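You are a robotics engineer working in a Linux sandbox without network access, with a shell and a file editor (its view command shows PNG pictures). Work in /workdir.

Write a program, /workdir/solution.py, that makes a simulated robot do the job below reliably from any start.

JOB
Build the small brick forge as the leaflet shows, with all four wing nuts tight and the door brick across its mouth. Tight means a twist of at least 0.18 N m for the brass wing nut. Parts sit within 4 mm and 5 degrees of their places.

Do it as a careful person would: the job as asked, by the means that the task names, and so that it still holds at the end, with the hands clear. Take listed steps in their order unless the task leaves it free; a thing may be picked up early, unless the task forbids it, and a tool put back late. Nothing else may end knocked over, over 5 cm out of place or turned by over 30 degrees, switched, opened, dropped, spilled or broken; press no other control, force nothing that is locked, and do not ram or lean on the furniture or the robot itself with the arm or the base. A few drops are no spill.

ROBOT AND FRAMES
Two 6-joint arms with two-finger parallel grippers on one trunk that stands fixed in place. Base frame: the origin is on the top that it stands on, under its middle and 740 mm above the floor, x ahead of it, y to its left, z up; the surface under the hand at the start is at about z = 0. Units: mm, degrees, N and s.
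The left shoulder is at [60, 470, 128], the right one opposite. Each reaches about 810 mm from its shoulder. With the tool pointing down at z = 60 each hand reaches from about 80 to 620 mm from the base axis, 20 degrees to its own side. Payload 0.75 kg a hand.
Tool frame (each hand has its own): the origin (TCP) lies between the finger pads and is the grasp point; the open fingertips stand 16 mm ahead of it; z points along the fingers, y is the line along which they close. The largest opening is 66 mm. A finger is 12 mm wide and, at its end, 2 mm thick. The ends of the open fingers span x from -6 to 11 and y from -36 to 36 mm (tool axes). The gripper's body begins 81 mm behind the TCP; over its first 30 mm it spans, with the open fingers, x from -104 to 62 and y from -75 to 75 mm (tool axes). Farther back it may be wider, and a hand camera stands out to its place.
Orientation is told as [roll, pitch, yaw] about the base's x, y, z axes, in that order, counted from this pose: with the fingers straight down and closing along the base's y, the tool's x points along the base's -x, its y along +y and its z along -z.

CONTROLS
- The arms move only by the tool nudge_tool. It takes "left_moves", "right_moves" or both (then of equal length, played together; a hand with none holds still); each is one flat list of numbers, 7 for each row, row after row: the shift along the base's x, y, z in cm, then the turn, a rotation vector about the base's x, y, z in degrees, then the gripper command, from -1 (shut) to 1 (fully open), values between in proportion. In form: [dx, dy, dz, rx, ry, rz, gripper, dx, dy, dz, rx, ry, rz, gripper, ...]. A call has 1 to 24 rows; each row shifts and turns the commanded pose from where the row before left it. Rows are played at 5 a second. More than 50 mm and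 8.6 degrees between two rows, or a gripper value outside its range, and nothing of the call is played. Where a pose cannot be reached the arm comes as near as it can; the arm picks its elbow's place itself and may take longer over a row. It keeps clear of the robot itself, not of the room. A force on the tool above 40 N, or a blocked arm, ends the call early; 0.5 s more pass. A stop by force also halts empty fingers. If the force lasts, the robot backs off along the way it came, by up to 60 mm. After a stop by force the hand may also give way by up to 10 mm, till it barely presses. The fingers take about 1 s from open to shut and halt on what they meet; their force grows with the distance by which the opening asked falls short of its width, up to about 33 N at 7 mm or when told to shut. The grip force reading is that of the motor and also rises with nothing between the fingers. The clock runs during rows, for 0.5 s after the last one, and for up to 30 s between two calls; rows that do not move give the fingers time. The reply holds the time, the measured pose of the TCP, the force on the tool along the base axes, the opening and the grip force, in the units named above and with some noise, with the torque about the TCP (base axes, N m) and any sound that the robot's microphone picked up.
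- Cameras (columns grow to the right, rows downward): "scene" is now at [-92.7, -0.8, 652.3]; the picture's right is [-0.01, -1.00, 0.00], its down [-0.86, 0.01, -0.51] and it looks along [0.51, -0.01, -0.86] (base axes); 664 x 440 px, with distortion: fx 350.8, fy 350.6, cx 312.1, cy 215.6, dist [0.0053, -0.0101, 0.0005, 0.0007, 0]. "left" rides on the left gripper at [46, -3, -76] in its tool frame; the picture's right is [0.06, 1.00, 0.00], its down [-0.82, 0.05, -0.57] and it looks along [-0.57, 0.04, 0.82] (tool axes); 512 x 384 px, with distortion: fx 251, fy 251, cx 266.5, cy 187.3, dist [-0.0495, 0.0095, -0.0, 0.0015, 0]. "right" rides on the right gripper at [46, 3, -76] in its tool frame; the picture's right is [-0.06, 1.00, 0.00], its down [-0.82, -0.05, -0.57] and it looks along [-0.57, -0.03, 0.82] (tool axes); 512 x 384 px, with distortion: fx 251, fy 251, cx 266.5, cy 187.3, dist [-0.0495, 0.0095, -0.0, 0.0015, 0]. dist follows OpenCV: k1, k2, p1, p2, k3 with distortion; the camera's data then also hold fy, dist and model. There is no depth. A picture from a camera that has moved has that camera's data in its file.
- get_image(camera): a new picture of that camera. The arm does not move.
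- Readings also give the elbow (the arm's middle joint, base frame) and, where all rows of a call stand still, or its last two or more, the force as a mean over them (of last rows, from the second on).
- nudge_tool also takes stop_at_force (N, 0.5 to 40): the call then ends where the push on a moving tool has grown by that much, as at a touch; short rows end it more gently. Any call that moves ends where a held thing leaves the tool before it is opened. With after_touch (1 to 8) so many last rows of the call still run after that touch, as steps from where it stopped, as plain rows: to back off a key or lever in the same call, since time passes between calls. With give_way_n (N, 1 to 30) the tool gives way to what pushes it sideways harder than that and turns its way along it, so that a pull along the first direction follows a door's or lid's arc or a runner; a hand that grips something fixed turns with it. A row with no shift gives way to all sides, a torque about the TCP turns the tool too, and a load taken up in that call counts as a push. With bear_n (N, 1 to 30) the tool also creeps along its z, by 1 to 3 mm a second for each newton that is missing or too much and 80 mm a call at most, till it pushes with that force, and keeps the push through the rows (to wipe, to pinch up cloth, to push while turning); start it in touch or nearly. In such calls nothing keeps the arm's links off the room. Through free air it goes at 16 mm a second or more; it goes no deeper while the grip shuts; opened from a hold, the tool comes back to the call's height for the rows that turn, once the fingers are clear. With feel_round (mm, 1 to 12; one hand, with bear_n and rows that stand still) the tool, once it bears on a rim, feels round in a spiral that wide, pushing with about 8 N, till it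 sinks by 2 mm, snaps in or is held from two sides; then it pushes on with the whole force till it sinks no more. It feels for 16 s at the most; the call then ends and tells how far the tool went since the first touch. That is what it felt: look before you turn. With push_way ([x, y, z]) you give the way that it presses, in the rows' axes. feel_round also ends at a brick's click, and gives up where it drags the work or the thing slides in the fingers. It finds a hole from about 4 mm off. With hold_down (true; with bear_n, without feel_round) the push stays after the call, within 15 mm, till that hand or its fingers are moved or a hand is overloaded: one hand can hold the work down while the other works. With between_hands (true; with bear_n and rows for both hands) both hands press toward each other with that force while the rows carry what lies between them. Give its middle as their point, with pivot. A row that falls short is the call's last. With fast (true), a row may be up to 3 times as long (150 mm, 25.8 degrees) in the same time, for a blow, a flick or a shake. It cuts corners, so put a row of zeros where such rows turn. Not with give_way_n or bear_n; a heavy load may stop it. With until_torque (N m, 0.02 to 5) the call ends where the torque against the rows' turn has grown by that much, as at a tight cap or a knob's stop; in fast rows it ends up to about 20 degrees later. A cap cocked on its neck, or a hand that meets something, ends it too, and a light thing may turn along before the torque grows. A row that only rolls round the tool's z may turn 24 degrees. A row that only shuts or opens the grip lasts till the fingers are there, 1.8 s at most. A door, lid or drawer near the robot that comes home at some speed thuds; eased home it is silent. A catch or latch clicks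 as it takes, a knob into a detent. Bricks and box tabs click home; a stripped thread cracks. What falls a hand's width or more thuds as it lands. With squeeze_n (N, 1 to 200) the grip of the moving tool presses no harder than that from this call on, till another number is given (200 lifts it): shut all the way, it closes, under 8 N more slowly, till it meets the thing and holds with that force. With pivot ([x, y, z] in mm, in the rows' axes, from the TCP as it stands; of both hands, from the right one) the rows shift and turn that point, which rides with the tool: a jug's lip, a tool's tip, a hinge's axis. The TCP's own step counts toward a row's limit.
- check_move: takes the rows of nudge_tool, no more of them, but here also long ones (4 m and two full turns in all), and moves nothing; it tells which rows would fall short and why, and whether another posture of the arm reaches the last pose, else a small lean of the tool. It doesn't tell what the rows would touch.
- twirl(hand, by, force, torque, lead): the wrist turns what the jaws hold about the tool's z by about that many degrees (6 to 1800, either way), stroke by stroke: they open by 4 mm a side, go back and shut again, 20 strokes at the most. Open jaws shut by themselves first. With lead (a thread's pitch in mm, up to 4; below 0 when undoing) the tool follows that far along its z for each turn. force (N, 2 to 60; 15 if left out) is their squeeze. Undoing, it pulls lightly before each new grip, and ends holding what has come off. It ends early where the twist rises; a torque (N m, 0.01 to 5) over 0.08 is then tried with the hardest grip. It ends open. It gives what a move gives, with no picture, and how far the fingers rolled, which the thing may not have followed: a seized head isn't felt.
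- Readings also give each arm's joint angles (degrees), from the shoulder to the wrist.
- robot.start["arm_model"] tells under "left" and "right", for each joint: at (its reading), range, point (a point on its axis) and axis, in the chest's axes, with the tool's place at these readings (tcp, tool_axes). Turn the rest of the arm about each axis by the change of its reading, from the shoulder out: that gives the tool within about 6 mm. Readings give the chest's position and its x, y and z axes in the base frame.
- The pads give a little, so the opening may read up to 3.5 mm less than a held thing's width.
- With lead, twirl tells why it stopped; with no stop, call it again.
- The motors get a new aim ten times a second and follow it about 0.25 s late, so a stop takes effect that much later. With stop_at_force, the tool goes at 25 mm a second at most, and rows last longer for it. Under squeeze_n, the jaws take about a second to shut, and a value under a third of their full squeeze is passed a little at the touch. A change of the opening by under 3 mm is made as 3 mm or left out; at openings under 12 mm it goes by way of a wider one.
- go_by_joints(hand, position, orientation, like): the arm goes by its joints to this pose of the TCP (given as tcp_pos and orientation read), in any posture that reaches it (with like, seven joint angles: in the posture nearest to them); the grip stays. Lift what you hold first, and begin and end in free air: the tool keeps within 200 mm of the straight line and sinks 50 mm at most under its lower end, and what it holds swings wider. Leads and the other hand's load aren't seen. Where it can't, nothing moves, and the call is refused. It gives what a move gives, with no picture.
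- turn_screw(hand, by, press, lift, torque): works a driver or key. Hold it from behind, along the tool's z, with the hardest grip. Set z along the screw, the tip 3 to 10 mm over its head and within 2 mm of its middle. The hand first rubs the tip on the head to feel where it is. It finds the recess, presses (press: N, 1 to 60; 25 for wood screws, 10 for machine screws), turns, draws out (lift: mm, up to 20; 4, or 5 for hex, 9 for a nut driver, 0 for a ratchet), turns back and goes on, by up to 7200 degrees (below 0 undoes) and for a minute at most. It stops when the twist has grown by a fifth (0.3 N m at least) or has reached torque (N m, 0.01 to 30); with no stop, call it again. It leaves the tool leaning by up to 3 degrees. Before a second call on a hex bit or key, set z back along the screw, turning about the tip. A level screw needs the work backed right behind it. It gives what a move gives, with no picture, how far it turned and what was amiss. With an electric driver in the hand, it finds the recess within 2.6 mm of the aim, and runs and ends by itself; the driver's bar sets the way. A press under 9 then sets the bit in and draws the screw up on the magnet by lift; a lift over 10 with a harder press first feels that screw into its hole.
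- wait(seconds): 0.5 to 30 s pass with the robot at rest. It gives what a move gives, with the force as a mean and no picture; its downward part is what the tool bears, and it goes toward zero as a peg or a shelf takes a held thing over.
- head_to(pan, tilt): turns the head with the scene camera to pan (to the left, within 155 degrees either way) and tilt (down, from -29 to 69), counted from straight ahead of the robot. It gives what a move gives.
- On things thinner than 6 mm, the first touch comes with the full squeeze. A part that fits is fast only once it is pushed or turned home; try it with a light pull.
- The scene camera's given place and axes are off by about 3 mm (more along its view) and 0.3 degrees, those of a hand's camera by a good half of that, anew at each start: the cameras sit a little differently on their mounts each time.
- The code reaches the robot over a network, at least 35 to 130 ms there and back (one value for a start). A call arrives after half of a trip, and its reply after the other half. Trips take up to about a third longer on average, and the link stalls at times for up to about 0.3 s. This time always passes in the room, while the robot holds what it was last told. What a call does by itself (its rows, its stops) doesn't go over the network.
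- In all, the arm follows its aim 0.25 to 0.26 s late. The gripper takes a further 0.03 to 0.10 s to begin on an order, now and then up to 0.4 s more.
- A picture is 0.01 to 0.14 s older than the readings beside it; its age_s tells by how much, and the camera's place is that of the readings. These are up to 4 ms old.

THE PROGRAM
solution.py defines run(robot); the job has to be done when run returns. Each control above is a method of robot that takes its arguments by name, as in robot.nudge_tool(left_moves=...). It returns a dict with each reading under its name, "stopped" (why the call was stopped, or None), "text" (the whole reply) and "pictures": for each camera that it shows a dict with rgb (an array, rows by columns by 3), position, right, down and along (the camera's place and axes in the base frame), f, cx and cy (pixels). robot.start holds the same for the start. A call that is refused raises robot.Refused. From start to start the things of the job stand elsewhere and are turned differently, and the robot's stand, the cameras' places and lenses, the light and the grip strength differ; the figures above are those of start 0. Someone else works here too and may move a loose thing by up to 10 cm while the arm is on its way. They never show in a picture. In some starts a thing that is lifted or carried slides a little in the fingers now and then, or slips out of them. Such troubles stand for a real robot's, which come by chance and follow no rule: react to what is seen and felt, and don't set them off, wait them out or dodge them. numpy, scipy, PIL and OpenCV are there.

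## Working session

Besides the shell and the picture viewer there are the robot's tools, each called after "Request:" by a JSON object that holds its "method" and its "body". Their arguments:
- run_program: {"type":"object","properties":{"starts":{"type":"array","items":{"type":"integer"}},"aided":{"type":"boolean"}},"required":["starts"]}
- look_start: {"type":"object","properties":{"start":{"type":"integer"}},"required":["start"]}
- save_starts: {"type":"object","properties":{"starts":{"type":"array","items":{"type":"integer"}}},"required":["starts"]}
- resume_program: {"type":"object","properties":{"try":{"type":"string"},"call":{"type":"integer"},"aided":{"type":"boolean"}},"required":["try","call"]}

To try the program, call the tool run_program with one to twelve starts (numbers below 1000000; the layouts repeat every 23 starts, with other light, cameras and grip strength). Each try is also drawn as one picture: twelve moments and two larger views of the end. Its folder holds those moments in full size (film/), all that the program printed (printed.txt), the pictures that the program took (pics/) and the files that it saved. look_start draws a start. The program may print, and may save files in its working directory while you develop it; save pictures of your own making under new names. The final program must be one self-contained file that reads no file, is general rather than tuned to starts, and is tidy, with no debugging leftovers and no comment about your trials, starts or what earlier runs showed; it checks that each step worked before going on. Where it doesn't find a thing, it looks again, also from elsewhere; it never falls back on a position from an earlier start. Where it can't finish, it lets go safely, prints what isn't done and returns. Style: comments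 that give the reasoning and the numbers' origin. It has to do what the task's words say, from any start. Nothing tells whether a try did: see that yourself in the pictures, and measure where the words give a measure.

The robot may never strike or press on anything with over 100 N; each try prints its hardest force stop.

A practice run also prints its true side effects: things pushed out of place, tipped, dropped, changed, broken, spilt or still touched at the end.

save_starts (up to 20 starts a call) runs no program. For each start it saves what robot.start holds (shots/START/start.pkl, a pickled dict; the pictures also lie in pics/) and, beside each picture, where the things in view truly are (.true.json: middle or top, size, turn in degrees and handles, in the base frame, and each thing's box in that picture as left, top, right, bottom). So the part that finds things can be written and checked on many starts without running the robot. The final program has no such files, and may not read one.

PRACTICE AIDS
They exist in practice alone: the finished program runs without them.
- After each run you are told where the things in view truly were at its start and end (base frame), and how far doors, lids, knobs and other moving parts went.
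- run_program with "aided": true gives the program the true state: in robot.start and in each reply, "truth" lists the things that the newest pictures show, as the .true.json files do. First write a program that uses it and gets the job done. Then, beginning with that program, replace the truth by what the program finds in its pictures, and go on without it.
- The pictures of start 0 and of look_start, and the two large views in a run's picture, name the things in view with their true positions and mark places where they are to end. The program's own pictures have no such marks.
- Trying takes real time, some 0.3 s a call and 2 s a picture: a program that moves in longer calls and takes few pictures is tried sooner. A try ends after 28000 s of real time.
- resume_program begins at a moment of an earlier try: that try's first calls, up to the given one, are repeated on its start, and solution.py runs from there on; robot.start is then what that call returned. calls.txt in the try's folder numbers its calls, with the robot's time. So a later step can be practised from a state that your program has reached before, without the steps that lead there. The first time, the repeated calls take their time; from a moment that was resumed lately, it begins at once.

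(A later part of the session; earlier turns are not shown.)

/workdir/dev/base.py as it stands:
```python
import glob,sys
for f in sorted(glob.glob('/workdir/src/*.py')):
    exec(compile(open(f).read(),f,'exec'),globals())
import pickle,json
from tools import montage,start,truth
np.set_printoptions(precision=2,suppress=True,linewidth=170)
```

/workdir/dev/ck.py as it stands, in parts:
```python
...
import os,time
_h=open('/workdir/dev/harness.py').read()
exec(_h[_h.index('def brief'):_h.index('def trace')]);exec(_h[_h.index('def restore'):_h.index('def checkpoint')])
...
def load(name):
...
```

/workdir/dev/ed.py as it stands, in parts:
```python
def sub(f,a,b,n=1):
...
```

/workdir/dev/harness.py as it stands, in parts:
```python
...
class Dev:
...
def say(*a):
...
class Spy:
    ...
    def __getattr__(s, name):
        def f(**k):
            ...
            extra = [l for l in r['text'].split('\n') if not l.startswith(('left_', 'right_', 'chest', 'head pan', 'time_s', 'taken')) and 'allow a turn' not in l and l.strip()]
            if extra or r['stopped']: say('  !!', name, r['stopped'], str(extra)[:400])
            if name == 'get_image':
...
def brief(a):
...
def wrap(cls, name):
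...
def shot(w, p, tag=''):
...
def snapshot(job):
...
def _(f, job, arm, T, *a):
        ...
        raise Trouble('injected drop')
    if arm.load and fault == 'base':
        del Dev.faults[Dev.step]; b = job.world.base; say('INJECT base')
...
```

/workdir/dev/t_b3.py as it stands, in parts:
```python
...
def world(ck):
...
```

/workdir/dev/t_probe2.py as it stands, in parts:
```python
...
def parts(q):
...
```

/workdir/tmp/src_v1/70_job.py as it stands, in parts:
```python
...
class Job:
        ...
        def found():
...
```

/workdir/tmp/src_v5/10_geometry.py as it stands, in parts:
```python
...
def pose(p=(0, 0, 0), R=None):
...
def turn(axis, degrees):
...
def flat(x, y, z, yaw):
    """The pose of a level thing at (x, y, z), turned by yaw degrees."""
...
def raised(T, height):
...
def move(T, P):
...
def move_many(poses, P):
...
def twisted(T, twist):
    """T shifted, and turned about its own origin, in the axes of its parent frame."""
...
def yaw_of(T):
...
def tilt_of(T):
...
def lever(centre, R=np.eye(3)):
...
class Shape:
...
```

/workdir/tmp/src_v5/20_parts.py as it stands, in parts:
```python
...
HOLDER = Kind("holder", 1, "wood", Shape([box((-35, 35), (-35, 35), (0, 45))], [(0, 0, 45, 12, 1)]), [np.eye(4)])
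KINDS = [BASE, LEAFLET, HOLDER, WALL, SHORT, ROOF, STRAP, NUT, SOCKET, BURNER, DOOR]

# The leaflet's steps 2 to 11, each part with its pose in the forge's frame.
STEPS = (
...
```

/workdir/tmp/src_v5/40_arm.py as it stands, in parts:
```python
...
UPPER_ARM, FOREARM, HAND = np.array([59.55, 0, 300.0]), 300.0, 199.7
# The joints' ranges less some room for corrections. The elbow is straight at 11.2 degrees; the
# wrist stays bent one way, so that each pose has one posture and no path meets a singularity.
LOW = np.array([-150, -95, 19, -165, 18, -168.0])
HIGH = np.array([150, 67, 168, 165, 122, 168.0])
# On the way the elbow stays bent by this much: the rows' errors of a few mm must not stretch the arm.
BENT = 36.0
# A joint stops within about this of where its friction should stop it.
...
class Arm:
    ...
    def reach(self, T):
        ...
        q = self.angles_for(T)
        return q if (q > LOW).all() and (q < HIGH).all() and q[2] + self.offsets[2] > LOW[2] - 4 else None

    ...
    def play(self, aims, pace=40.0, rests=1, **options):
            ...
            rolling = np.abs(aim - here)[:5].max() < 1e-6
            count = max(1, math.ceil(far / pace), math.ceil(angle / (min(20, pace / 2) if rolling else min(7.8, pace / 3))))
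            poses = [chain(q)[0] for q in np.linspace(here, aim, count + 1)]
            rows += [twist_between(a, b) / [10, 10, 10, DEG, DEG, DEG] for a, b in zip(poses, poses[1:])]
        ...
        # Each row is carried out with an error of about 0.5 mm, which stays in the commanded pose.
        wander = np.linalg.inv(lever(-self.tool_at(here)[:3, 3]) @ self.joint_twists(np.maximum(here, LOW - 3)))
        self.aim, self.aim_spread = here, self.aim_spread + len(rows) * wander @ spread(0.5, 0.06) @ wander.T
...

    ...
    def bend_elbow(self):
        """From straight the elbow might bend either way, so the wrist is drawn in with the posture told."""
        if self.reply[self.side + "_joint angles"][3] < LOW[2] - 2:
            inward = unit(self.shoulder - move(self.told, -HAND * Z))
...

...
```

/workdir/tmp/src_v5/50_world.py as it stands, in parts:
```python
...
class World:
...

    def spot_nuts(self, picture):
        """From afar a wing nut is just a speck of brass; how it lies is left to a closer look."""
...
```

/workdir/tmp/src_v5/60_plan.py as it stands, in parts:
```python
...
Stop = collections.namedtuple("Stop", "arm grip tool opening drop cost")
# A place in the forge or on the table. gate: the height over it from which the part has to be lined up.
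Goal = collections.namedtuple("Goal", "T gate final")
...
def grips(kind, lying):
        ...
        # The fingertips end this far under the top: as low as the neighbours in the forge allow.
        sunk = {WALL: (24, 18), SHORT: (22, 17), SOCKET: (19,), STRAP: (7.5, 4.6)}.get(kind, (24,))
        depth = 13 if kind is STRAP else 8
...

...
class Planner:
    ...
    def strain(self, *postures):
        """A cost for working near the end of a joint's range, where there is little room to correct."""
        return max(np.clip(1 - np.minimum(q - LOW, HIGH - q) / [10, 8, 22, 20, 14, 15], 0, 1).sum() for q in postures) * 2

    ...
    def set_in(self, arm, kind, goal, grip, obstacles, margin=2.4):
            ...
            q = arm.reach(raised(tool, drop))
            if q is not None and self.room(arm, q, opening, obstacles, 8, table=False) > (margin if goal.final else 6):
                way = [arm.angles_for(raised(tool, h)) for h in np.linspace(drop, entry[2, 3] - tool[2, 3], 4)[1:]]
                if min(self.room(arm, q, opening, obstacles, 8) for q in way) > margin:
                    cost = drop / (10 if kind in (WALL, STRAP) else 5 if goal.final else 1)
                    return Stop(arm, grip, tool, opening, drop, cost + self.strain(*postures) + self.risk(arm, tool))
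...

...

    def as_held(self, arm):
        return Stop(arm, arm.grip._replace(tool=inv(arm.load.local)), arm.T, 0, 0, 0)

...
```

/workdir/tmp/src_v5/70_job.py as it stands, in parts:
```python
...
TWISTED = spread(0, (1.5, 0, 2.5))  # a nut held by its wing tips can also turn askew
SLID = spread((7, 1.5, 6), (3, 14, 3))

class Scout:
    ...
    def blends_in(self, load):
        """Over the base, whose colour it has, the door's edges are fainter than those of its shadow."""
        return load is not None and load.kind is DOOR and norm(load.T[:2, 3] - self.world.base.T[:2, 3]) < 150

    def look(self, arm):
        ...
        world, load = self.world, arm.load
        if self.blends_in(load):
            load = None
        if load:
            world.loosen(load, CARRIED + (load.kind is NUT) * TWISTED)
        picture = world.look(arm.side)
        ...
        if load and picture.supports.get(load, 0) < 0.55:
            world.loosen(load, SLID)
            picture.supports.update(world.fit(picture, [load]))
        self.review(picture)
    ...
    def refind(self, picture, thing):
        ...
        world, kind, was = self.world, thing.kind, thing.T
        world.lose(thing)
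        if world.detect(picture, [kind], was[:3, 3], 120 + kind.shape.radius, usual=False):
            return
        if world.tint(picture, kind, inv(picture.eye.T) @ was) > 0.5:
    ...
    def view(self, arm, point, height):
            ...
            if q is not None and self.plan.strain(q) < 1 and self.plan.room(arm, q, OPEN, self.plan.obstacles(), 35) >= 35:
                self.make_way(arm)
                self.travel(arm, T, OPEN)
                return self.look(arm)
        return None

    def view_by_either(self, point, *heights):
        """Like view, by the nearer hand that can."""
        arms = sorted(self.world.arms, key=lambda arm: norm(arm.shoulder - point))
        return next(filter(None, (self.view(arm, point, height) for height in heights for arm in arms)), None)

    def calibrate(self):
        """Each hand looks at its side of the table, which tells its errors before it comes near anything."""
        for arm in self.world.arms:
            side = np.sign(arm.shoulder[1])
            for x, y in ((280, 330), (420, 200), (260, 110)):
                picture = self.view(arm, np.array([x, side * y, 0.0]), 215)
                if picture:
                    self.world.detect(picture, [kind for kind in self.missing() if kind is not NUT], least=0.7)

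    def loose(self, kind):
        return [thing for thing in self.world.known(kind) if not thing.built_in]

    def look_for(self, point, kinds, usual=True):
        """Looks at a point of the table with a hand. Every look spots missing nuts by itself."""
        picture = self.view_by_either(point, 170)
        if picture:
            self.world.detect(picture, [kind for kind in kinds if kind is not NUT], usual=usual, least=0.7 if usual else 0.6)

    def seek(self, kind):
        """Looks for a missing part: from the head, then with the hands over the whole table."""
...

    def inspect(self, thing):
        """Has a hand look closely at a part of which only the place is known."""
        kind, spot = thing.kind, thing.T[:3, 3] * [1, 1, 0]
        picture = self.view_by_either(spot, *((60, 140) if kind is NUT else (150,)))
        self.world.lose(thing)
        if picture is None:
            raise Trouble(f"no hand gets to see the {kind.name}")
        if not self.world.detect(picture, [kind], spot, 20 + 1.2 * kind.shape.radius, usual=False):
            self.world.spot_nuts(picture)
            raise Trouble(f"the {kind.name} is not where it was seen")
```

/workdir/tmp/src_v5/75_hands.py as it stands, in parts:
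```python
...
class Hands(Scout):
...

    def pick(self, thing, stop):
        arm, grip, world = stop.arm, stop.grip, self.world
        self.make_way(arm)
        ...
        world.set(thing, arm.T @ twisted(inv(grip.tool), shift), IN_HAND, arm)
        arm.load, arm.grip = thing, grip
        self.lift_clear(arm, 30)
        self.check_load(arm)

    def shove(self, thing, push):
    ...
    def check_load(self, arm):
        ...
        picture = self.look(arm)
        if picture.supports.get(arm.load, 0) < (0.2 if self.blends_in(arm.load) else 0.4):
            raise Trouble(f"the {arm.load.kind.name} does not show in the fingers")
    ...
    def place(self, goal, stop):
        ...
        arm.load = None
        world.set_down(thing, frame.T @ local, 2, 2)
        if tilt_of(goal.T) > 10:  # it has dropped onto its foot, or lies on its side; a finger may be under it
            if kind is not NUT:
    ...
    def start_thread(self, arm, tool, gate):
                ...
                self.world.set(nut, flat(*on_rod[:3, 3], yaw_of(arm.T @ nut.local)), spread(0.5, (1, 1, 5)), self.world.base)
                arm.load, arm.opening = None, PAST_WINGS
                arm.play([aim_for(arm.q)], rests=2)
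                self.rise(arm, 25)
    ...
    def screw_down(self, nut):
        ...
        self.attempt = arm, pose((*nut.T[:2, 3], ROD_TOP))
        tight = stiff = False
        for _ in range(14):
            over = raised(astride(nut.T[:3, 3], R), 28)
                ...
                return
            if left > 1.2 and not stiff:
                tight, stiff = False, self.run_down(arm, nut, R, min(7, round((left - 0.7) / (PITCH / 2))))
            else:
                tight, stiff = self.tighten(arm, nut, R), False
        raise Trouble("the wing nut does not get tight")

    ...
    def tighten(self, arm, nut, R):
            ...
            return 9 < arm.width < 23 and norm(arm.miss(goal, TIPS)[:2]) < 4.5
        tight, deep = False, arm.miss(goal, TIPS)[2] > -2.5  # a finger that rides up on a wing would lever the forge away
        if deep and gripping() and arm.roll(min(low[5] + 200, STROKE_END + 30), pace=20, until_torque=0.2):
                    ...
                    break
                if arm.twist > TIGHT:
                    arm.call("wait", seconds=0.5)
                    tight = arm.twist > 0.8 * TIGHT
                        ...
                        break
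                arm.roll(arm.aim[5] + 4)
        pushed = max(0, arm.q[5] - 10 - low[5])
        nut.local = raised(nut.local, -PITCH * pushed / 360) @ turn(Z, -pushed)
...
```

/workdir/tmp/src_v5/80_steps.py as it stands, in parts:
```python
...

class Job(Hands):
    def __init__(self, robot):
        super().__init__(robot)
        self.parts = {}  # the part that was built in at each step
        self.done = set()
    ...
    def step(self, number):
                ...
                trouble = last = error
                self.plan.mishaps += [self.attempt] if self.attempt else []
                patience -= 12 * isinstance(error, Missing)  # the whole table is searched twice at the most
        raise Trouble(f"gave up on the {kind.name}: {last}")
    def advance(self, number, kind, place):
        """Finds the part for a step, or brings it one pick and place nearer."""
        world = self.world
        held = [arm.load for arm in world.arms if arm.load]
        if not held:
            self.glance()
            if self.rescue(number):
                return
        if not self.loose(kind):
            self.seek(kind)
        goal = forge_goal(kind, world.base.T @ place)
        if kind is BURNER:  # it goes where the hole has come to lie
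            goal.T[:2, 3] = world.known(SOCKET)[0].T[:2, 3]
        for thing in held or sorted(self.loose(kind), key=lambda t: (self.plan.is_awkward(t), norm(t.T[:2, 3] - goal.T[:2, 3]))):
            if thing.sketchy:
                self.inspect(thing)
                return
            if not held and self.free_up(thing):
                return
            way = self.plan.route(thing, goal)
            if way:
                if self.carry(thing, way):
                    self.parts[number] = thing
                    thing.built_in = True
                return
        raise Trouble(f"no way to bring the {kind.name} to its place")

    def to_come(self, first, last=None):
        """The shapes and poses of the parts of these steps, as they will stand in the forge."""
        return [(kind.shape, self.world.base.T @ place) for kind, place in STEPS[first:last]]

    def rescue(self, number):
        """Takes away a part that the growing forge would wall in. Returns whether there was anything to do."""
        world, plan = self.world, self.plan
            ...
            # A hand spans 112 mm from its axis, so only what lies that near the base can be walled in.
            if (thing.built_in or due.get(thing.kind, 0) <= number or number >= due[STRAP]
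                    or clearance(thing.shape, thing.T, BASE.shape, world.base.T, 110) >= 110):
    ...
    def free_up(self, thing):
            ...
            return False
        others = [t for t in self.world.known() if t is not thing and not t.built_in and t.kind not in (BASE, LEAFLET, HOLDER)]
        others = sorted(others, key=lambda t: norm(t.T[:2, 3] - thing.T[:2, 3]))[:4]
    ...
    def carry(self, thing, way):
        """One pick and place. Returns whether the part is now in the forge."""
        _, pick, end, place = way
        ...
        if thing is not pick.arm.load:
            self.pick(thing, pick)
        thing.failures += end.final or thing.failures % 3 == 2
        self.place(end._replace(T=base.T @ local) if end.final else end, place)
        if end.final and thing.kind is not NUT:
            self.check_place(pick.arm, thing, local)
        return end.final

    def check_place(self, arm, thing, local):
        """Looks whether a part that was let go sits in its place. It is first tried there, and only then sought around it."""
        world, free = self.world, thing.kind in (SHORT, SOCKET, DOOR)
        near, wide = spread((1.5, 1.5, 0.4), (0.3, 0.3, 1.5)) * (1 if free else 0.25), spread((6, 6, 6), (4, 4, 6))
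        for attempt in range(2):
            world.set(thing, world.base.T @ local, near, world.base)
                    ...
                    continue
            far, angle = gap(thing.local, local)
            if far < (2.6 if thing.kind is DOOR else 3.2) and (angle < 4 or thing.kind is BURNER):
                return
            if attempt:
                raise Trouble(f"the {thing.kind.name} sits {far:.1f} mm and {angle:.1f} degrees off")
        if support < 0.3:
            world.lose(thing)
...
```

```bash
cd /workdir/dev; cat > t_body.py <<'E'
from base import *
import re,glob
class R:
    Refused=KeyError
    start=start(0)
arms={s:Arm(R,s) for s in('left','right')}
out=[]
for run in sorted(glob.glob('/workdir/runs/02[5-9]*')+glob.glob('/workdir/runs/03[0-2]*')):
    try: f=open(run+'/moves.pkl','rb')
    except: continue
    best={}
    while True:
        try: m=pickle.load(f)
        except EOFError: break
        arm=arms[m['side']];q=m['q'];T=arm.tool_at(q)
        if norm(T[:2,3]-arm.shoulder[:2])>330 and norm(T[:2,3])>200: continue
        c=clearance(gripper(40),T,FIXTURES,np.eye(4),60);b=FIXTURES.distance(arm.balls(q)[5:]).min()-45
        if c<28 or b<15: out.append((round(c),round(b),run[14:],m['call'],m['side'],T[:3,3].round(),round(tilt_of(T)),q.round()))
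for o in sorted(out,key=lambda o:o[0])[:25]: print(*o)
print(len(out))
for p,y,t in (((169.6,-342.7,16),143,136),((171.9,-342.2,14.6),-36,126),((169.8,-341.1,16.6),-36,142),((157,-331.9,16),143,136)):
    for s in (1,-1):
        T=pose(p)@turn(Z,y)@turn(Y,s*(180-t))@DOWN
        arm=arms['right'];q=arm.reach(T)
        if q is not None: print(p,s,[ (round(clearance(gripper(50),raised(T,h),FIXTURES,np.eye(4),60)),round(FIXTURES.distance(arm.balls(arm.angles_for(raised(T,h)))[5:]).min()-45)) for h in (0,10,22,50)],q.round())
E
python3 t_body.py
```

```text
4 54 028_start4 69 right [100. -27.  18.] 177 [ 86.  26.  95.  -3.  58. -14.]
4 32 030_start39 578 right [ 212. -339.   96.] 136 [  -2.  -30.  156.   50.   64. -122.]
5 54 028_start4 68 right [100. -25.  21.] 177 [ 86.  26.  95.  -3.  59. -14.]
5 29 030_start39 464 right [ 214. -339.   57.] 142 [  3. -24. 158.  50.  52.  57.]
5 27 030_start39 573 right [ 215. -339.   62.] 136 [  -3.  -21.  160.   56.   57. -134.]
6 30 030_start39 483 right [ 215. -341.   56.] 142 [  3. -23. 158.  50.  52.  56.]
6 30 030_start39 500 right [ 214. -339.   56.] 142 [  3. -23. 158.  50.  53.  56.]
6 36 030_start39 527 right [ 213. -340.   80.] 143 [  3. -29. 156.  45.  58.  64.]
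6 29 030_start39 536 right [ 216. -338.   62.] 136 [  -3.  -21.  159.   56.   57. -134.]
6 32 030_start39 541 right [ 212. -339.  103.] 137 [  -2.  -31.  155.   49.   66. -120.]
6 29 030_start39 549 right [ 216. -339.   60.] 142 [  3. -24. 158.  50.  53.  57.]
6 30 030_start39 554 right [ 214. -340.   56.] 142 [  3. -23. 158.  50.  52.  56.]
7 30 030_start39 459 right [ 215. -340.   62.] 142 [  3. -24. 158.  49.  53.  58.]
7 30 030_start39 495 right [ 216. -339.   62.] 142 [  3. -25. 158.  49.  53.  58.]
7 29 030_start39 522 right [ 216. -339.   63.] 142 [  3. -25. 158.  50.  53.  58.]
7 31 030_start43 378 right [ 254. -297.   78.] 137 [ 18. -25. 157.  66.  34.  90.]
8 17 028_start8 683 right [  39. -240.   19.] 141 [ 66. -12. 162.  74.  36.  52.]
8 30 030_start39 478 right [ 215. -338.   62.] 142 [  4. -25. 158.  49.  53.  58.]
9 60 028_start4 59 right [100. -25.  49.] 177 [ 86.  23.  93.  -3.  63. -14.]
9 58 028_start4 63 right [ 99. -29.  46.] 177 [ 86.  24.  92.  -3.  64. -14.]
9 66 030_start15 841 right [  59. -336.   15.] 153 [ 94.  -4. 146.  -3.  64.  -4.]
9 31 030_start39 489 right [ 218. -339.   65.] 142 [  3. -25. 157.  49.  54.  58.]
9 33 030_start39 581 right [ 218. -339.   61.] 143 [  4. -24. 157.  49.  53.  59.]
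10 63 028_start4 57 right [ 99. -24.  71.] 177 [ 86.  22.  90.  -3.  67. -14.]
10 60 028_start4 67 right [101. -26.  49.] 177 [ 86.  24.  92.  -3.  64. -14.]
334
(169.6, -342.7, 16) 1 [(11, 52), (14, 49), (10, 58), (15, 63)] [ 90.   2. 150. -38.  64. 156.]
(169.6, -342.7, 16) -1 [(19, 62), (22, 65), (23, 61), (22, 78)] [ 11.   4. 147.  35.  66.  23.]
(171.9, -342.2, 14.6) 1 [(20, 64), (22, 64), (25, 64), (27, 79)] [   8.   13.  144.   36.   72. -163.]
(171.9, -342.2, 14.6) -1 [(12, 44), (14, 51), (17, 63), (19, 59)] [ 95.  11. 148. -41.  69. -17.]
(169.8, -341.1, 16.6) 1 [(16, 56), (18, 59), (16, 68), (19, 71)] [  15.   -0.  148.   33.   62. -152.]
(169.8, -341.1, 16.6) -1 [(14, 52), (17, 59), (18, 57), (18, 59)] [ 87.  -3. 151. -37.  60. -30.]
(157, -331.9, 16) 1 [(19, 62), (18, 61), (18, 57), (19, 76)] [ 94.   4. 148. -36.  65. 157.]
(157, -331.9, 16) -1 [(17, 59), (16, 55), (17, 58), (18, 70)] [ 15.   3. 149.  37.  64.  24.]
```

```bash
cd /workdir; cat dev/ed.py; cp -r src tmp/src_v5b; python3 - <<'E'
import sys; sys.path.insert(0,'dev'); from ed import sub
# ---- arm: elbow
sub('40_arm.py','''# The joints' ranges less some room for corrections. The elbow is straight at 11.2 degrees; the
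# wrist stays bent one way, so that each pose has one posture and no path meets a singularity.
LOW = np.array([-150, -95, 19, -165, 18, -168.0])''','''# The joints' ranges less some room for corrections. The elbow and the wrist stay bent, and
# one way only, so that each pose has one posture and no path meets a singularity.
STRAIGHT = 11.2  # the elbow's angle when the arm is stretched
LOW = np.array([-150, -95, 27, -165, 18, -168.0])''')
sub('40_arm.py','''BENT = 36.0''','''BENT = 38.0''')
sub('40_arm.py','''        return q if (q > LOW).all() and (q < HIGH).all() and q[2] + self.offsets[2] > LOW[2] - 4 else None''','''        return q if (q > LOW).all() and (q < HIGH).all() else None''')
sub('40_arm.py','''            count = max(1, math.ceil(far / pace), math.ceil(angle / (min(20, pace / 2) if rolling else min(7.8, pace / 3))))
''','''            # The straighter the elbow, the larger the force that its friction at speed is taken for.
            elbow_pace = 14 * math.sin(np.clip(min(here[2], aim[2]) - STRAIGHT, 12, 90) * DEG)
            count = math.ceil(max(1, far / pace, angle / (min(20, pace / 2) if rolling else min(7.8, pace / 3)),
                                  abs(aim[2] - here[2]) / elbow_pace))
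''')
sub('40_arm.py','''self.joint_twists(np.maximum(here, LOW - 3)))''','''self.joint_twists(np.maximum(here, LOW - 10)))''')
sub('40_arm.py','''        if self.reply[self.side + "_joint angles"][3] < LOW[2] - 2:''','''        if self.reply[self.side + "_joint angles"][3] < STRAIGHT + 9:''')
sub('60_plan.py','''[10, 8, 22, 20, 14, 15]''','''[10, 8, 16, 20, 14, 15]''')
# ---- parts
sub('20_parts.py','''KINDS = [BASE, LEAFLET, HOLDER, WALL, SHORT, ROOF, STRAP, NUT, SOCKET, BURNER, DOOR]
''','''KINDS = [BASE, LEAFLET, HOLDER, WALL, SHORT, ROOF, STRAP, NUT, SOCKET, BURNER, DOOR]
UNGUIDED = (SHORT, SOCKET, DOOR)  # no rod or hole leads these to their places
''')
# ---- plan
sub('60_plan.py','''# A place in the forge or on the table. gate: the height over it from which the part has to be lined up.''',
'''# A place in the forge or on the table. gate: the height over it from which the part has to be lined up,
# or 0 for a part that is nearly there already.''')
sub('60_plan.py','''SHORT: (22, 17), SOCKET''','''SHORT: (22, 15, 10), SOCKET''')
sub('60_plan.py','''                    cost = drop / (10 if kind in (WALL, STRAP) else 5 if goal.final else 1)''','''                    cost = drop / (10 if kind in (WALL, STRAP) else 3 if goal.final else 1)''')
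sub('60_plan.py','''    def as_held(self, arm):''','''    def touch_up(self, thing, goal):
        """A way, like that of route, to shift a part that sits just beside its place without taking it out."""
        end = min(self.turned(thing.kind, goal), key=lambda end: gap(end.T, thing.T)[1])._replace(gate=0)
        if thing.kind not in UNGUIDED or thing.parent is not self.world.base or max(gap(end.T, thing.T)) > 15:
            return None
        obstacles = self.obstacles(thing)
        ways = [(pick.cost + place.cost + place.drop, pick, end, place) for pick in self.holds(thing, obstacles, 30)
                for place in [self.set_in(pick.arm, thing.kind, end, pick.grip, obstacles, 1.2)] if place]
        return min(ways, key=lambda way: way[0], default=None)

    def as_held(self, arm):''')
# ---- job
sub('70_job.py','''        if self.blends_in(load):
            load = None
        if load:
            world.loosen(load, CARRIED + (load.kind is NUT) * TWISTED)''','''        if load and not self.blends_in(load):
            world.loosen(load, CARRIED + (load.kind is NUT) * TWISTED)''')
sub('70_job.py','''            world.loosen(load, SLID)
''','''            about_pads = lever(10 * Z - load.local[:3, 3])
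            world.loosen(load, about_pads @ SLID @ about_pads.T)
''')
sub('70_job.py','''        return load is not None and load.kind is DOOR and norm''','''        return load.kind is DOOR and norm''')
sub('70_job.py','''SLID = spread((7, 1.5, 6), (3, 14, 3))''','''SLID = spread((6, 1.5, 6), (3, 14, 3))  # about the pads''')
# ---- hands
sub('75_hands.py','''    def pick(self, thing, stop):
        arm, grip''','''    def grasp(self, thing, stop):
        """Looks at a part from over it, goes down round it and shuts the fingers."""
        arm, grip''')
sub('75_hands.py','''        arm.load, arm.grip = thing, grip
        self.lift_clear(arm, 30)
        self.check_load(arm)
''','''        arm.load, arm.grip = thing, grip
''')
sub('75_hands.py','''< (0.2 if self.blends_in(arm.load) else 0.4):''','''< 0.4:''')
sub('75_hands.py','''        self.make_way(arm)
        self.attempt = arm, stop.tool
        self.travel(arm, plan.entry(kind, goal, tool(0)))
        if goal.final:
            self.check_forge(self.check_load(arm))
            stop = plan.set_in(arm, kind, goal._replace(T=frame.T @ local), plan.as_held(arm).grip, plan.obstacles(thing), 0.1)
            if stop is None:
                raise Trouble(f"the {kind.name} sits badly in the fingers")
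            if kind is NUT:
                self.start_thread(arm, tool, goal.gate)
                return
            self.thread_in(arm, tool, goal.gate)
        arm.follow(arm.line(tool(stop.drop + 2)), 9, free=not goal.final)
        if kind in (SHORT, SOCKET, DOOR) and goal.final:  # no rod guides these
            self.look(arm)
            arm.settle(tool(stop.drop + 2), (0.9, 0.9, 2, 1.5, 1.5, 1), tries=3)
        arm.dip(-arm.miss(tool(stop.drop - 1))[2])
        if arm.miss(tool(stop.drop))[2] < -6:
            raise Trouble(f"the {kind.name} does not go down")
        arm.set_opening(stop.opening)
''','''        self.make_way(arm)
        self.attempt = arm, stop.tool
        if goal.gate:
            self.travel(arm, plan.entry(kind, goal, tool(0)))
            if goal.final:
                self.check_forge(self.check_load(arm))
            elif kind is not NUT:
                self.look(arm)
            stop = plan.set_in(arm, kind, goal._replace(T=frame.T @ local), plan.as_held(arm).grip, plan.obstacles(thing), 0.1)
            if stop is None:
                raise Trouble(f"the {kind.name} sits badly in the fingers")
            if goal.final and kind is NUT:
                self.start_thread(arm, tool, goal.gate)
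                return
            if goal.final:
                self.thread_in(arm, tool, goal.gate)
        arm.follow(arm.line(tool(stop.drop + 2)), 9, free=not goal.final)
        if kind in UNGUIDED and goal.final:
            self.look(arm)
            arm.settle(tool(stop.drop + 2), (0.9, 0.9, 2, 1.5, 1.5, 1), tries=3)
        if arm.miss(tool(stop.drop))[2] > -12:
            arm.dip(-arm.miss(tool(stop.drop - 1))[2])
        if arm.miss(tool(stop.drop))[2] < -6:
            # The rim of a hole that is pressed against its rod can catch. Once let go, the part slides home.
            if not goal.final or kind in UNGUIDED or -arm.miss(tool(0))[2] > min(30, goal.gate - 12):
                raise Trouble(f"the {kind.name} does not go down")
            arm.play([aim_for(arm.q)])
        arm.set_opening(stop.opening)
''')
sub('75_hands.py','''        tight = stiff = False
        for _ in range(14):''','''        tight, stiff, low = False, False, 0
        for _ in range(18):''')
sub('75_hands.py','''            if left > 1.2 and not stiff:
                tight, stiff = False, self.run_down(arm, nut, R, min(7, round((left - 0.7) / (PITCH / 2))))
            else:
                tight, stiff = self.tighten(arm, nut, R), False
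''','''            # A long stroke with shut fingers can drag the forge, so the fork goes on till it feels the seat.
            low = low + 1 if left < 2 else 0
            if stiff or low % 4 == 3:
                tight, stiff = self.tighten(arm, nut, R), False
            else:
                tight, stiff = False, self.run_down(arm, nut, R, int(np.clip(left / (PITCH / 2) + 1, 3, 7)))
''')
sub('75_hands.py','''                if arm.twist > TIGHT:
                    arm.call("wait", seconds=0.5)''','''                if arm.twist > TIGHT or min(arm.twist, before) > 0.9 * TIGHT:
                    arm.call("wait", seconds=0.5)''')
sub('75_hands.py','''                arm.roll(arm.aim[5] + 4)
''','''                before = arm.twist
                arm.roll(arm.aim[5] + 4)
''')
sub('75_hands.py','''        tight, deep = False, arm.miss(goal, TIPS)[2] > -2.5  # a finger''','''        tight, before = False, 0
        deep = arm.miss(goal, TIPS)[2] > -2.5  # a finger''')
# ---- steps
sub('80_steps.py','''                self.plan.mishaps += [self.attempt] if self.attempt else []
''','''                # What the robot could not reach once, it will not reach the next time either.
                self.plan.mishaps += [self.attempt] * (0 if not self.attempt else 4 if "reach" in str(error) else 1)
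''')
sub('80_steps.py','''        for thing in held or sorted(self.loose(kind), key=lambda t: (self.plan.is_awkward(t), norm(t.T[:2, 3] - goal.T[:2, 3]))):
''','''        astray = [thing for thing in self.loose(kind) if thing.parent is world.base]  # in the way of any other
        for thing in held or astray or sorted(self.loose(kind), key=lambda t: (self.plan.is_awkward(t), norm(t.T[:2, 3] - goal.T[:2, 3]))):
''')
sub('80_steps.py','''            if not held and self.free_up(thing):
                return
            way = self.plan.route(thing, goal)
''','''            if thing.parent is None and self.free_up(thing):
                return
            way = self.plan.touch_up(thing, goal) or self.plan.route(thing, goal)
''')
sub('80_steps.py','''            if (thing.built_in or due.get(thing.kind, 0) <= number''','''            if (thing.parent or due.get(thing.kind, 0) <= number''')
sub('80_steps.py','''        others = [t for t in self.world.known() if t is not thing and not t.built_in and''','''        others = [t for t in self.world.known() if t is not thing and t.parent is None and''')
sub('80_steps.py','''            self.pick(thing, pick)
''','''            self.grasp(thing, pick)
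            if end.gate:
                self.lift_clear(pick.arm, 30)
                self.check_load(pick.arm)
''')
sub('80_steps.py','''        world, free = self.world, thing.kind in (SHORT, SOCKET, DOOR)
        near, wide = spread((1.5, 1.5, 0.4), (0.3, 0.3, 1.5)) * (1 if free else 0.25), spread((6, 6, 6), (4, 4, 6))
''','''        world = self.world
        if thing.kind in UNGUIDED:
            near, wide = spread((1.5, 1.5, 0.4), (0.3, 0.3, 1.5)), spread(6, (4, 4, 6))
            # The job allows 4 mm and a picture errs by about 1. A part that will not come closer gets more of the 4.
            allowed = min(3.6, 2 + 0.4 * thing.failures)
        else:  # it can only have stuck on its way down
            near, wide = spread((0.75, 0.75, 0.2), (0.15, 0.15, 0.75)), spread((1, 1, 12), (2.5, 2.5, 1))
            allowed = 4.5
''')
sub('80_steps.py','''            if far < (2.6 if thing.kind is DOOR else 3.2) and (angle''','''            if far < allowed and (angle''')
E
grep -n "built_in" src/*.py
```

```text
def sub(f,a,b,n=1):
    s=open('/workdir/src/'+f).read(); assert s.count(a)>=1,(f,a); assert n==0 or s.count(a)==n,(f,a,s.count(a)); open('/workdir/src/'+f,'w').write(s.replace(a,b))
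src/50_world.py:28:        self.built_in = False
src/50_world.py:97:        thing.local, thing.parent, thing.built_in = None, None, False
src/50_world.py:317:        return [thing for thing in self.known() if thing is self.base or thing.built_in]
src/70_job.py:153:        return [thing for thing in self.world.known(kind) if not thing.built_in]
src/80_steps.py:34:                if part and part.built_in:
src/80_steps.py:71:                    thing.built_in = True
src/80_steps.py:91:            gone = [t for t in world.known() if not t.built_in and due.get(t.kind, len(STEPS)) < due[thing.kind]]
```

```bash
cd /workdir; python3 - <<'E'
import sys; sys.path.insert(0,'dev'); from ed import sub
sub('60_plan.py','''table=False) > (margin if goal.final else 6):''','''table=False) > margin + (0 if goal.final else 3.6):''')
sub('50_world.py','''    def spot_nuts(self, picture):''','''    def dropped(self, kind, was, count):
        """Many poses, level and tilted, in which a part may have come to lie on the forge after a fall from was."""
        middle, tops = self.base.T[:2, 3], np.zeros((400, 400), np.float32)  # the forge's heights, on a grid of 2 mm
        for thing in self.forge():
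            for solid in thing.shape.solids[:3 if thing is self.base else None]:  # without the rods
                corners = move(thing.T, solid.corners)
                outline = cv2.convexHull(np.round((corners[:, :2] - middle) / 2 + 200).astype(np.int32))
                tops = np.maximum(tops, cv2.fillConvexPoly(0 * tops, outline, corners[:, 2].max()))
        twists = self.random.normal(size=(count, 6)) * np.r_[30, 30, 0, np.array([14, 14, 25]) * DEG]
        twists[::2, 3:5] = 0
        twists[::3] *= 0.3
        rest = kind.rests[self.random.integers(2)]
        poses = twisted_many(flat(*was[:2, 3], 0, yaw_of(was)), twists) @ pose(-move(rest, kind.shape.middle)) @ rest
        skin = move_many(poses, kind.shape.skin[::max(1, len(kind.shape.skin) // 60)])
        cells = np.clip(np.round((skin[..., :2] - middle) / 2 + 200).astype(int), 0, 399)
        poses[:, 2, 3] += (tops[cells[..., 1], cells[..., 0]] - skin[..., 2]).max(1)
        # Some have caught on the rods, at any height.
        poses[::5, 2, 3] += self.random.random(len(poses[::5])) * np.maximum(0, ROD_TOP + 20 - poses[::5, 2, 3])
        return poses

    def find_fallen(self, picture, thing, was):
        """Looks for a part that has fallen onto the forge. Colour tells little there, so it goes by the
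        edges that the forge itself does not account for. Returns whether it was found."""
        kind, eye, forge = thing.kind, picture.eye.T, [(t.shape, t.T) for t in self.forge()]
        fresh = np.ones(picture.robot.shape, np.float32)
        for (shape, T), rows in zip(forge, self.showing(picture, forge)):
            for pixel in picture.outline(shape, inv(eye) @ T, rows)[0]:
                cv2.circle(fresh, np.round(pixel).astype(int), 3, 0.3, -1)
        picture.edge_maps(1.5)
        picture.maps = {"sharp": [edges * fresh for edges in picture.maps["sharp"]]}
        rows = np.sort(self.random.permutation(len(kind.shape.points))[:450 if kind is BURNER else 90])
        guesses, best = [], (0.6, None)
        for _ in range(24):
            poses = self.dropped(kind, was, 2500)
            guesses += list(poses[np.argsort(-self.score(picture, kind, poses, rows, 6))[:40]])
        guesses = np.array(guesses)[np.argsort(-self.score(picture, kind, np.array(guesses), rows, 6))]
        for _ in range(20):
            T, centre = guesses[0], move(guesses[0], kind.shape.middle)
            apart = np.abs(move(T, kind.shape.corners[:8]) - move_many(guesses, kind.shape.corners[:8])).max((1, 2))
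            guesses = np.vstack([guesses[apart > 12], guesses[apart <= 12]])
            facing = np.flatnonzero(kind.shape.facing(move(inv(T), eye[:3, 3])))
            T = twisted(pose(centre), self.search(picture, [(kind, T, facing)], centre, spread(4, 5), 10, 600)) @ pose(-centre) @ T
            shown = self.showing(picture, [(kind.shape, T)])[0]
            if len(shown) > 30 and all(shape.distance(move(inv(at) @ T, kind.core)).min() > -3.5 for shape, at in forge):
                pixels, normals, _ = picture.outline(kind.shape, inv(eye) @ T, shown)
                merit = (self.support(picture, kind.shape, T, shown) + (picture.edge_support(pixels, normals, 1.5) > 0.25).mean()) / 2
                best = max(best, (merit, T), key=lambda pair: pair[0])
        if best[1] is not None:
            self.set(thing, best[1], spread(1.5, 1.5), self.base)
            self.fit(picture, [thing])
        return best[1] is not None

    def spot_nuts(self, picture):''')
sub('70_job.py','''    def inspect(self, thing):
        """Has a hand look closely at a part of which only the place is known."""
        kind, spot = thing.kind, thing.T[:3, 3] * [1, 1, 0]
        picture = self.view_by_either(spot, *((60, 140) if kind is NUT else (150,)))
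        self.world.lose(thing)
        if picture is None:
            raise Trouble(f"no hand gets to see the {kind.name}")
        if not self.world.detect(picture, [kind], spot, 20 + 1.2 * kind.shape.radius, usual=False):
            self.world.spot_nuts(picture)
            raise Trouble(f"the {kind.name} is not where it was seen")
''','''    def inspect(self, thing):
        """Has a hand look closely at a part of which only the place is known."""
        kind, was, spot = thing.kind, thing.T, thing.T[:3, 3] * [1, 1, 0]
        picture = self.view_by_either(spot, *((60, 140) if kind is NUT else (150,)))
        self.world.lose(thing)
        if picture and self.world.detect(picture, [kind], spot, 20 + 1.2 * kind.shape.radius, usual=False):
            return
        if not self.search_forge(thing, was):
            if picture:
                self.world.spot_nuts(picture)
            raise Trouble(f"the {kind.name} is not where it was seen")

    def search_forge(self, thing, was):
        """Looks on the forge, with each hand in turn, for a part that was lost near it. Returns whether it is there."""
        world, point = self.world, np.r_[was[:2, 3], 90]
        if thing.kind is NUT or norm(point[:2] - world.base.T[:2, 3]) > 140 + thing.shape.radius:
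            return False
        for height, arm in itertools.product((130, 180), sorted(world.arms, key=lambda arm: norm(arm.shoulder - point))):
            picture = self.view(arm, point, height)
            if picture and world.find_fallen(picture, thing, was):
                return True
        return False
''')
sub('75_hands.py','''            self.world.lose(thing)
            if not self.world.detect(picture, [thing.kind], planned[:3, 3], 120 + thing.shape.radius, usual=False):
                self.vanished = True
''','''            on_forge = thing.parent is self.world.base
            self.world.lose(thing)
            if not self.world.detect(picture, [thing.kind], planned[:3, 3], 120 + thing.shape.radius, usual=False):
                self.vanished = True
                if on_forge and self.search_forge(thing, planned):
                    raise Trouble(f"the {thing.kind.name} has shifted on the forge")
''')
sub('75_hands.py','''        world.set_down(thing, frame.T @ local, 2, 2)
''','''        world.set_down(thing, frame.T @ local, 2, 2, world.base if goal.final else None)
''')
sub('75_hands.py','''                arm.load, arm.opening = None, PAST_WINGS
''','''                nut.built_in, arm.load, arm.opening = True, None, PAST_WINGS
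''')
sub('80_steps.py','''            if thing.parent is None and self.free_up(thing):
                return
            way = self.plan.touch_up(thing, goal) or self.plan.route(thing, goal)
            if way:
                if self.carry(thing, way):
                    self.parts[number] = thing
                    thing.built_in = True
                return
''','''            self.parts[number] = thing
            if thing.parent is world.base and sits_well(thing, inv(world.base.T) @ goal.T):
                thing.built_in = True
                return
            if thing.parent is None and self.free_up(thing):
                return
            way = self.plan.touch_up(thing, goal) or self.plan.route(thing, goal)
            if way:
                self.carry(thing, way)
                return
''')
sub('80_steps.py','''        """One pick and place. Returns whether the part is now in the forge."""''','''        """One pick and place."""''')
sub('80_steps.py','''            self.check_place(pick.arm, thing, local)
        return end.final
''','''            self.check_place(pick.arm, thing, local)
            thing.built_in = True
''')
sub('80_steps.py','''            # The job allows 4 mm and a picture errs by about 1. A part that will not come closer gets more of the 4.
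            allowed = min(3.6, 2 + 0.4 * thing.failures)
''','')
sub('80_steps.py','''            allowed = 4.5
''','')
sub('80_steps.py','''            far, angle = gap(thing.local, local)
            if far < allowed and (angle < 4 or thing.kind is BURNER):
                return
            if attempt:
                raise Trouble(f"the {thing.kind.name} sits {far:.1f} mm and {angle:.1f} degrees off")
''','''            if sits_well(thing, local):
                return
            if attempt:
                raise Trouble("the {} sits {:.1f} mm and {:.1f} degrees off".format(thing.kind.name, *gap(thing.local, local)))
''')
sub('80_steps.py','''            world.lose(thing)
            self.vanished = True
            raise''','''            world.lose(thing)
            self.vanished = not self.search_forge(thing, world.base.T @ local)
            raise''')
sub('80_steps.py','''

class Job(Hands):''','''

def sits_well(thing, place):
    """Whether a part on the forge is near enough to its place. The job allows 4 mm and a picture errs by about 1;
    a part that will not come closer gets more of the 4. One that is guided is either home or stuck well above."""
    allowed = min(3.6, 2 + 0.4 * thing.failures) if thing.kind in UNGUIDED else 4.5
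    angle = min(gap(thing.local @ same, place)[1] for same in thing.kind.same)
    return gap(thing.local, place)[0] < allowed and (angle < 4 or thing.kind is BURNER)


class Job(Hands):''')
sub('80_steps.py','''        self.parts = {}  # the part that was built in at each step''','''        self.parts = {}  # the part that was chosen for each step''')
E
python3 - <<'E'
s=open('/workdir/dev/harness.py').read()
s=s.replace('''    if arm.load and fault == 'base':''','''    if arm.load and isinstance(fault, tuple) and job.attempt and norm(T[:2, 3] - job.world.base.T[:2, 3]) < 130:
        del Dev.faults[Dev.step]; f(job, arm, pose(fault) @ T, *a)
        was = arm.opening; say('INJECT late drop', brief(arm.load)); arm.set_opening(arm.width + 10); arm.set_opening(was)
        raise Trouble('injected drop')
    if arm.load and fault == 'base':''')
s+='''@wrap(World, 'find_fallen')
def _(f, w, p, thing, was):
    t0 = time.process_time(); os.makedirs('/workdir/tmp/ff', exist_ok=True)
    pickle.dump((snapshot(Dev.job), Dev.last['pictures'], Dev.last.get('truth'), w.nodes.index(thing), was, p.robot, p.colours), open(f'/workdir/tmp/ff/{os.path.basename(os.getcwd())}_{Dev.calls}.pkl', 'wb'))
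    r = f(w, p, thing, was); say('FALLEN', r, brief(thing), tilt_of(thing.T) if r else '', [(t['centre'], t['yaw'], t.get('tilt')) for t in Dev.last.get('truth', []) if t['name'].endswith(thing.kind.name) and norm(np.array(t['centre'][:2]) - w.base.T[:2, 3]) < 250], f'cpu {time.process_time() - t0:.1f}'); shot(w, p, 'f'); return r
'''
s=s.replace("if extra or r['stopped']: say('  !!', name, r['stopped'], str(extra)[:400])","if extra or r['stopped']: say('  !!', name, r['stopped'], str(extra)[:400], [(r[k + '_contact_force'], r[k + '_joint angles'][3]) for k in ('left', 'right')] if 'limit' in str(r['stopped']) else '')")
open('/workdir/dev/harness.py','w').write(s)
E
dev/mk.sh; cat dev/t_plan.py; sed -n 1,140p src/80_steps.py
```

```text
"""Dry run of the Job's planning on true layouts: picks and places happen at once."""
from base import *
exec(open('viz.py').read())
import time,os
class R:
    Refused=KeyError
    def __init__(s,st): s.start=st
    def get_image(s,camera): return {'pictures':s.start['pictures']}
def lean(T): return round(180-tilt_of(T))
class Dry(Job):
    def glance(s): pass
    def recover(s): raise SystemExit
    def screw_down(s,nut): s.plan.fork(nut)
    def shove(s,th,p):
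        s.txt+=f' SHOVE({p.arm.side[0]}{lean(p.tool)} {th.T[:2,3].round()}/{yaw_of(th.T):.0f}->{p.outcome[:2,3].round()}/{yaw_of(p.outcome):.0f}) ';s.world.set(th,p.outcome,spread(1,1))
    def carry(s,th,way):
        cost,pick,g,pl=way;k=th.kind
        s.txt+=(f' [{k.name[:5]}]' if k is not s.kind else '')+f'{pick.arm.side[0].upper()}{lean(pick.tool)}'+(f'd{pl.drop}' if pl.drop else '')+(f'({cost:.0f})' if cost>3 else '')+('SKEW' if k is NUT and pick.grip.cost>=4 and is_lying(k,th.T) else '')
        s.world.set(th,g.T if g.final or k is not NUT else flat(*g.T[:2,3],0,yaw_of(g.T))@(NUT_LYING if is_lying(NUT,g.T) else NUT_STANDING),spread(1,1));return g.final
for n in map(int,sys.argv[1:]):
    job=Dry(R(start(n)));w=job.world;P=job.plan;t0=time.time();rng=np.random.default_rng(n+int(os.environ.get('S',0)))
    for t in truth(n):
        k=NAMES[t['name']];th=[x for x in w.things if x.kind is k and x.local is None]
        if th: w.set(th[0],true_pose(t),spread(1,1))
        if k is STRAP: w.rack.append(th[0].T)
    p=w.take('scene');w.detect(p,[LEAFLET,HOLDER],least=.45);w.spot_nuts(p)
    for t in w.known(NUT):
        if t.sketchy: w.set(t,flat(*t.T[:2,3],0,rng.uniform(0,360))@NUT_LYING,spread(1,1))
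    for t in w.things:
        if t.local is None and t.kind not in (LEAFLET,HOLDER):
            ob=P.obstacles();w.set(t,next(s for s in (s@t.kind.rests[0] for s in P.spots()) if s[1,3]<-200 and min(clearance(t.shape,s,*o,40) for o in ob)>35),spread(1,1))
    for a in w.arms:
        s=1 if a.side=='left' else -1;a.q=a.reach(grip_at((230,s*540,260),180+25*s,0,0))
    out=[]
    for i,(kind,place) in enumerate(STEPS):
        job.txt=kind.name[:5]+':';job.kind=kind
        try: job.step(i)
        except (SystemExit,Trouble):
            th=job.loose(kind)[0];job.txt+=f'FAIL(picks {len(P.holds(th,P.obstacles(th),30))} at {th.T[:3,3].round()} {round(yaw_of(th.T))})';w.set(th,w.base.T@place,spread(1,1));th.built_in=True
        if not os.environ.get('F') or any(x in job.txt for x in ('FAIL','[')) or job.txt.count('L')+job.txt.count('R')>3: out.append(job.txt)
    print(n,round(time.time()-t0),' '.join(out),flush=True)
# ---------------------------------------------------------------------------
# The job, step by step.
# ---------------------------------------------------------------------------


def sits_well(thing, place):
    """Whether a part on the forge is near enough to its place. The job allows 4 mm and a picture errs by about 1;
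    a part that will not come closer gets more of the 4. One that is guided is either home or stuck well above."""
    allowed = min(3.6, 2 + 0.4 * thing.failures) if thing.kind in UNGUIDED else 4.5
    angle = min(gap(thing.local @ same, place)[1] for same in thing.kind.same)
    return gap(thing.local, place)[0] < allowed and (angle < 4 or thing.kind is BURNER)


class Job(Hands):
    def __init__(self, robot):
        super().__init__(robot)
        self.parts = {}  # the part that was chosen for each step
        self.done = set()

    def build(self):
        self.survey()
        if not self.world.known(BASE):
            self.seek(BASE)
        self.calibrate()
        if self.missing():  # the strip behind the base is hidden from the head
            self.look_for(self.world.base.T[:3, 3] + 150 * X, self.missing())
        for number in range(len(STEPS)):
            self.step(number)

    def step(self, number):
        """Works at a step, by whatever the state of its part calls for, till it is done."""
        kind, place = STEPS[number]
        trouble, last, patience = None, "it is not in its place", 24
        while patience > 0:
            patience -= 1
            self.attempt = None
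            try:
                if trouble:
                    trouble = None
                    self.recover()
                part = self.parts.get(number)
                if part and part.built_in:
                    if kind is NUT:
                        self.screw_down(part)
                    self.done.add(number)
                    return
                self.advance(number, kind, place)
            except (Trouble, self.robot.Refused) as error:
                trouble = last = error
                # What the robot could not reach once, it will not reach the next time either.
                self.plan.mishaps += [self.attempt] * (0 if not self.attempt else 4 if "reach" in str(error) else 1)
                patience -= 12 * isinstance(error, Missing)  # the whole table is searched twice at the most
        raise Trouble(f"gave up on the {kind.name}: {last}")

    def advance(self, number, kind, place):
        """Finds the part for a step, or brings it one pick and place nearer."""
        world = self.world
        held = [arm.load for arm in world.arms if arm.load]
        if not held:
            self.glance()
            if self.rescue(number):
                return
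        if not self.loose(kind):
            self.seek(kind)
        goal = forge_goal(kind, world.base.T @ place)
        if kind is BURNER:  # it goes where the hole has come to lie
            goal.T[:2, 3] = world.known(SOCKET)[0].T[:2, 3]
        astray = [thing for thing in self.loose(kind) if thing.parent is world.base]  # in the way of any other
        for thing in held or astray or sorted(self.loose(kind), key=lambda t: (self.plan.is_awkward(t), norm(t.T[:2, 3] - goal.T[:2, 3]))):
            if thing.sketchy:
                self.inspect(thing)
                return
            self.parts[number] = thing
            if thing.parent is world.base and sits_well(thing, inv(world.base.T) @ goal.T):
                thing.built_in = True
                return
            if thing.parent is None and self.free_up(thing):
                return
            way = self.plan.touch_up(thing, goal) or self.plan.route(thing, goal)
            if way:
                self.carry(thing, way)
                return
        raise Trouble(f"no way to bring the {kind.name} to its place")

    def to_come(self, first, last=None):
        """The shapes and poses of the parts of these steps, as they will stand in the forge."""
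        return [(kind.shape, self.world.base.T @ place) for kind, place in STEPS[first:last]]

    def rescue(self, number):
        """Takes away a part that the growing forge would wall in. Returns whether there was anything to do."""
        world, plan = self.world, self.plan
        due = {kind: step for step, (kind, _) in enumerate(STEPS)}
        for thing in world.known():
            # A hand spans 112 mm from its axis, so only what lies that near the base can be walled in.
            if (thing.parent or due.get(thing.kind, 0) <= number or number >= due[STRAP]
                    or clearance(thing.shape, thing.T, BASE.shape, world.base.T, 110) >= 110):
                continue
            if thing.sketchy:
                self.inspect(thing)
                return True
            gone = [t for t in world.known() if not t.built_in and due.get(t.kind, len(STEPS)) < due[thing.kind]]
            later = plan.obstacles(thing, *gone) + self.to_come(number, min(due[thing.kind], due[STRAP] + 1))
            if plan.effort(thing.kind, thing.T, later) > 3.5 and (self.free_up(thing) or self.put_aside(thing)):
                return True
        return False

    def put_aside(self, thing, *others):
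        """Takes a part away from the forge and from some others. Returns whether there was a way to."""
        if thing.sketchy:
            self.inspect(thing)
            return True
        way = self.plan.aside(thing, [(BERTH, flat(*t.T[:2, 3], 0, 0)) for t in (self.world.base, *others)])
        if way:
            self.carry(thing, way)
        return bool(way)

    def free_up(self, thing):
        """For a part that can hardly be taken, puts aside a neighbour that is in the way, or else pushes
        the part itself. Returns whether it did."""
        if not self.plan.is_awkward(thing):
            return False
        others = [t for t in self.world.known() if t is not thing and t.parent is None and t.kind not in (BASE, LEAFLET, HOLDER)]
        others = sorted(others, key=lambda t: norm(t.T[:2, 3] - thing.T[:2, 3]))[:4]
        for some in [*itertools.combinations(others, 1), *itertools.combinations(others, 2)]:
            if not self.plan.is_awkward(thing, *some) and self.put_aside(some[0], thing):
                return True
        push = thing.kind is not BURNER and self.plan.shove(thing)  # the burner would topple
        if push:
            self.shove(thing, push)
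        return bool(push)

    def carry(self, thing, way):
        """One pick and place."""
        _, pick, end, place = way
        base = self.world.base
        local = inv(base.T) @ end.T
        if thing is not pick.arm.load:
            self.grasp(thing, pick)
            if end.gate:
                self.lift_clear(pick.arm, 30)
```

```bash
cd /workdir/dev; python3 - <<'E'
s=open('t_plan.py').read()
s=s.replace("spread(1,1));return g.final","spread(1,1));th.built_in=g.final")
open('t_plan.py','w').write(s)
E
(F=1 timeout 560 python3 t_plan.py 2 0 4 6 8 10 14 16 18 20 22 > ../tmp/p0.txt 2>&1 &) ; F=1 timeout 560 python3 t_plan.py 1 3 5 7 9 11 13 15 17 19 21 > ../tmp/p1.txt 2>&1; sleep 5; cat ../tmp/p0.txt ../tmp/p1.txt | cut -c1-330
```

```text
2 108 wall : SHOVE(r40 [399.  -7.]/-169->[397.  14.]/-175) L0(6)L0d13 short: SHOVE(l30 [376. 109.]/-169->[342. 103.]/-159)  [wall ]L35(7)L0 wall : [short]L0(9)R25
0 154 wall : SHOVE(r19 [216.  29.]/2->[187.  31.]/-1) L0(6)R8d13 short: SHOVE(r39 [220. -89.]/2->[258. -82.]/6)  [wall ]R35(7)R0 wall : [short]L0(8)L0
4 124 wall : SHOVE(l35 [320. -67.]/1->[280. -69.]/8) R8d13(4) short: SHOVE(r41 [ 322. -185.]/1->[ 268. -184.]/-9) R0 wall : [short]R0(9)L0R0 wing :R25(7)R38(4)R44(4)R0
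6 118 wall : SHOVE(l33 [291.   9.]/-178->[312.  26.]/160) L0(7)L0(6)R0d13 short: SHOVE(r32 [ 295. -109.]/2->[366. -94.]/10)  [wall ]R12(6)L8d3(5) wall : [short]R0(9)L0
1 123 wall : [short]R17(7)L8(5)R0d13 wall : SHOVE(l29 [335. -31.]/180->[295. -34.]/-173) L25(6)R0d13 short: SHOVE(r33 [ 335. -149.]/0->[ 308. -144.]/-2) R0 wall : [short]R0(9)L25
3 164 wall : [burne]R0(4) [wing ]R0(9)L35(6)L0d13 wall : SHOVE(l44 [351.  63.]/2->[319.  56.]/4) L35(7)L0(4)R0d13 short: SHOVE(r39 [355. -55.]/2->[377. -70.]/23) L8d3(4) wall : [short]L8(9)L0
5 147 wall : SHOVE(l35 [303.  85.]/1->[263.  83.]/8) L0(4)R0d13 short: SHOVE(r34 [305. -33.]/1->[233. -35.]/-19) L0 wall : [short]L0(8)L0 wing :R0(7)R38(5)R0L0
7 117 wall : [wing ]R38(7)L0d13 wall : SHOVE(l43 [334.  85.]/1->[361.  80.]/1) L25(9)R0d13 short: SHOVE(r45 [336. -33.]/1->[377. -29.]/7)  SHOVE(r45 [377. -29.]/7->[381. -18.]/22) L8d7(6) wall : [short]L8(9)L0
```

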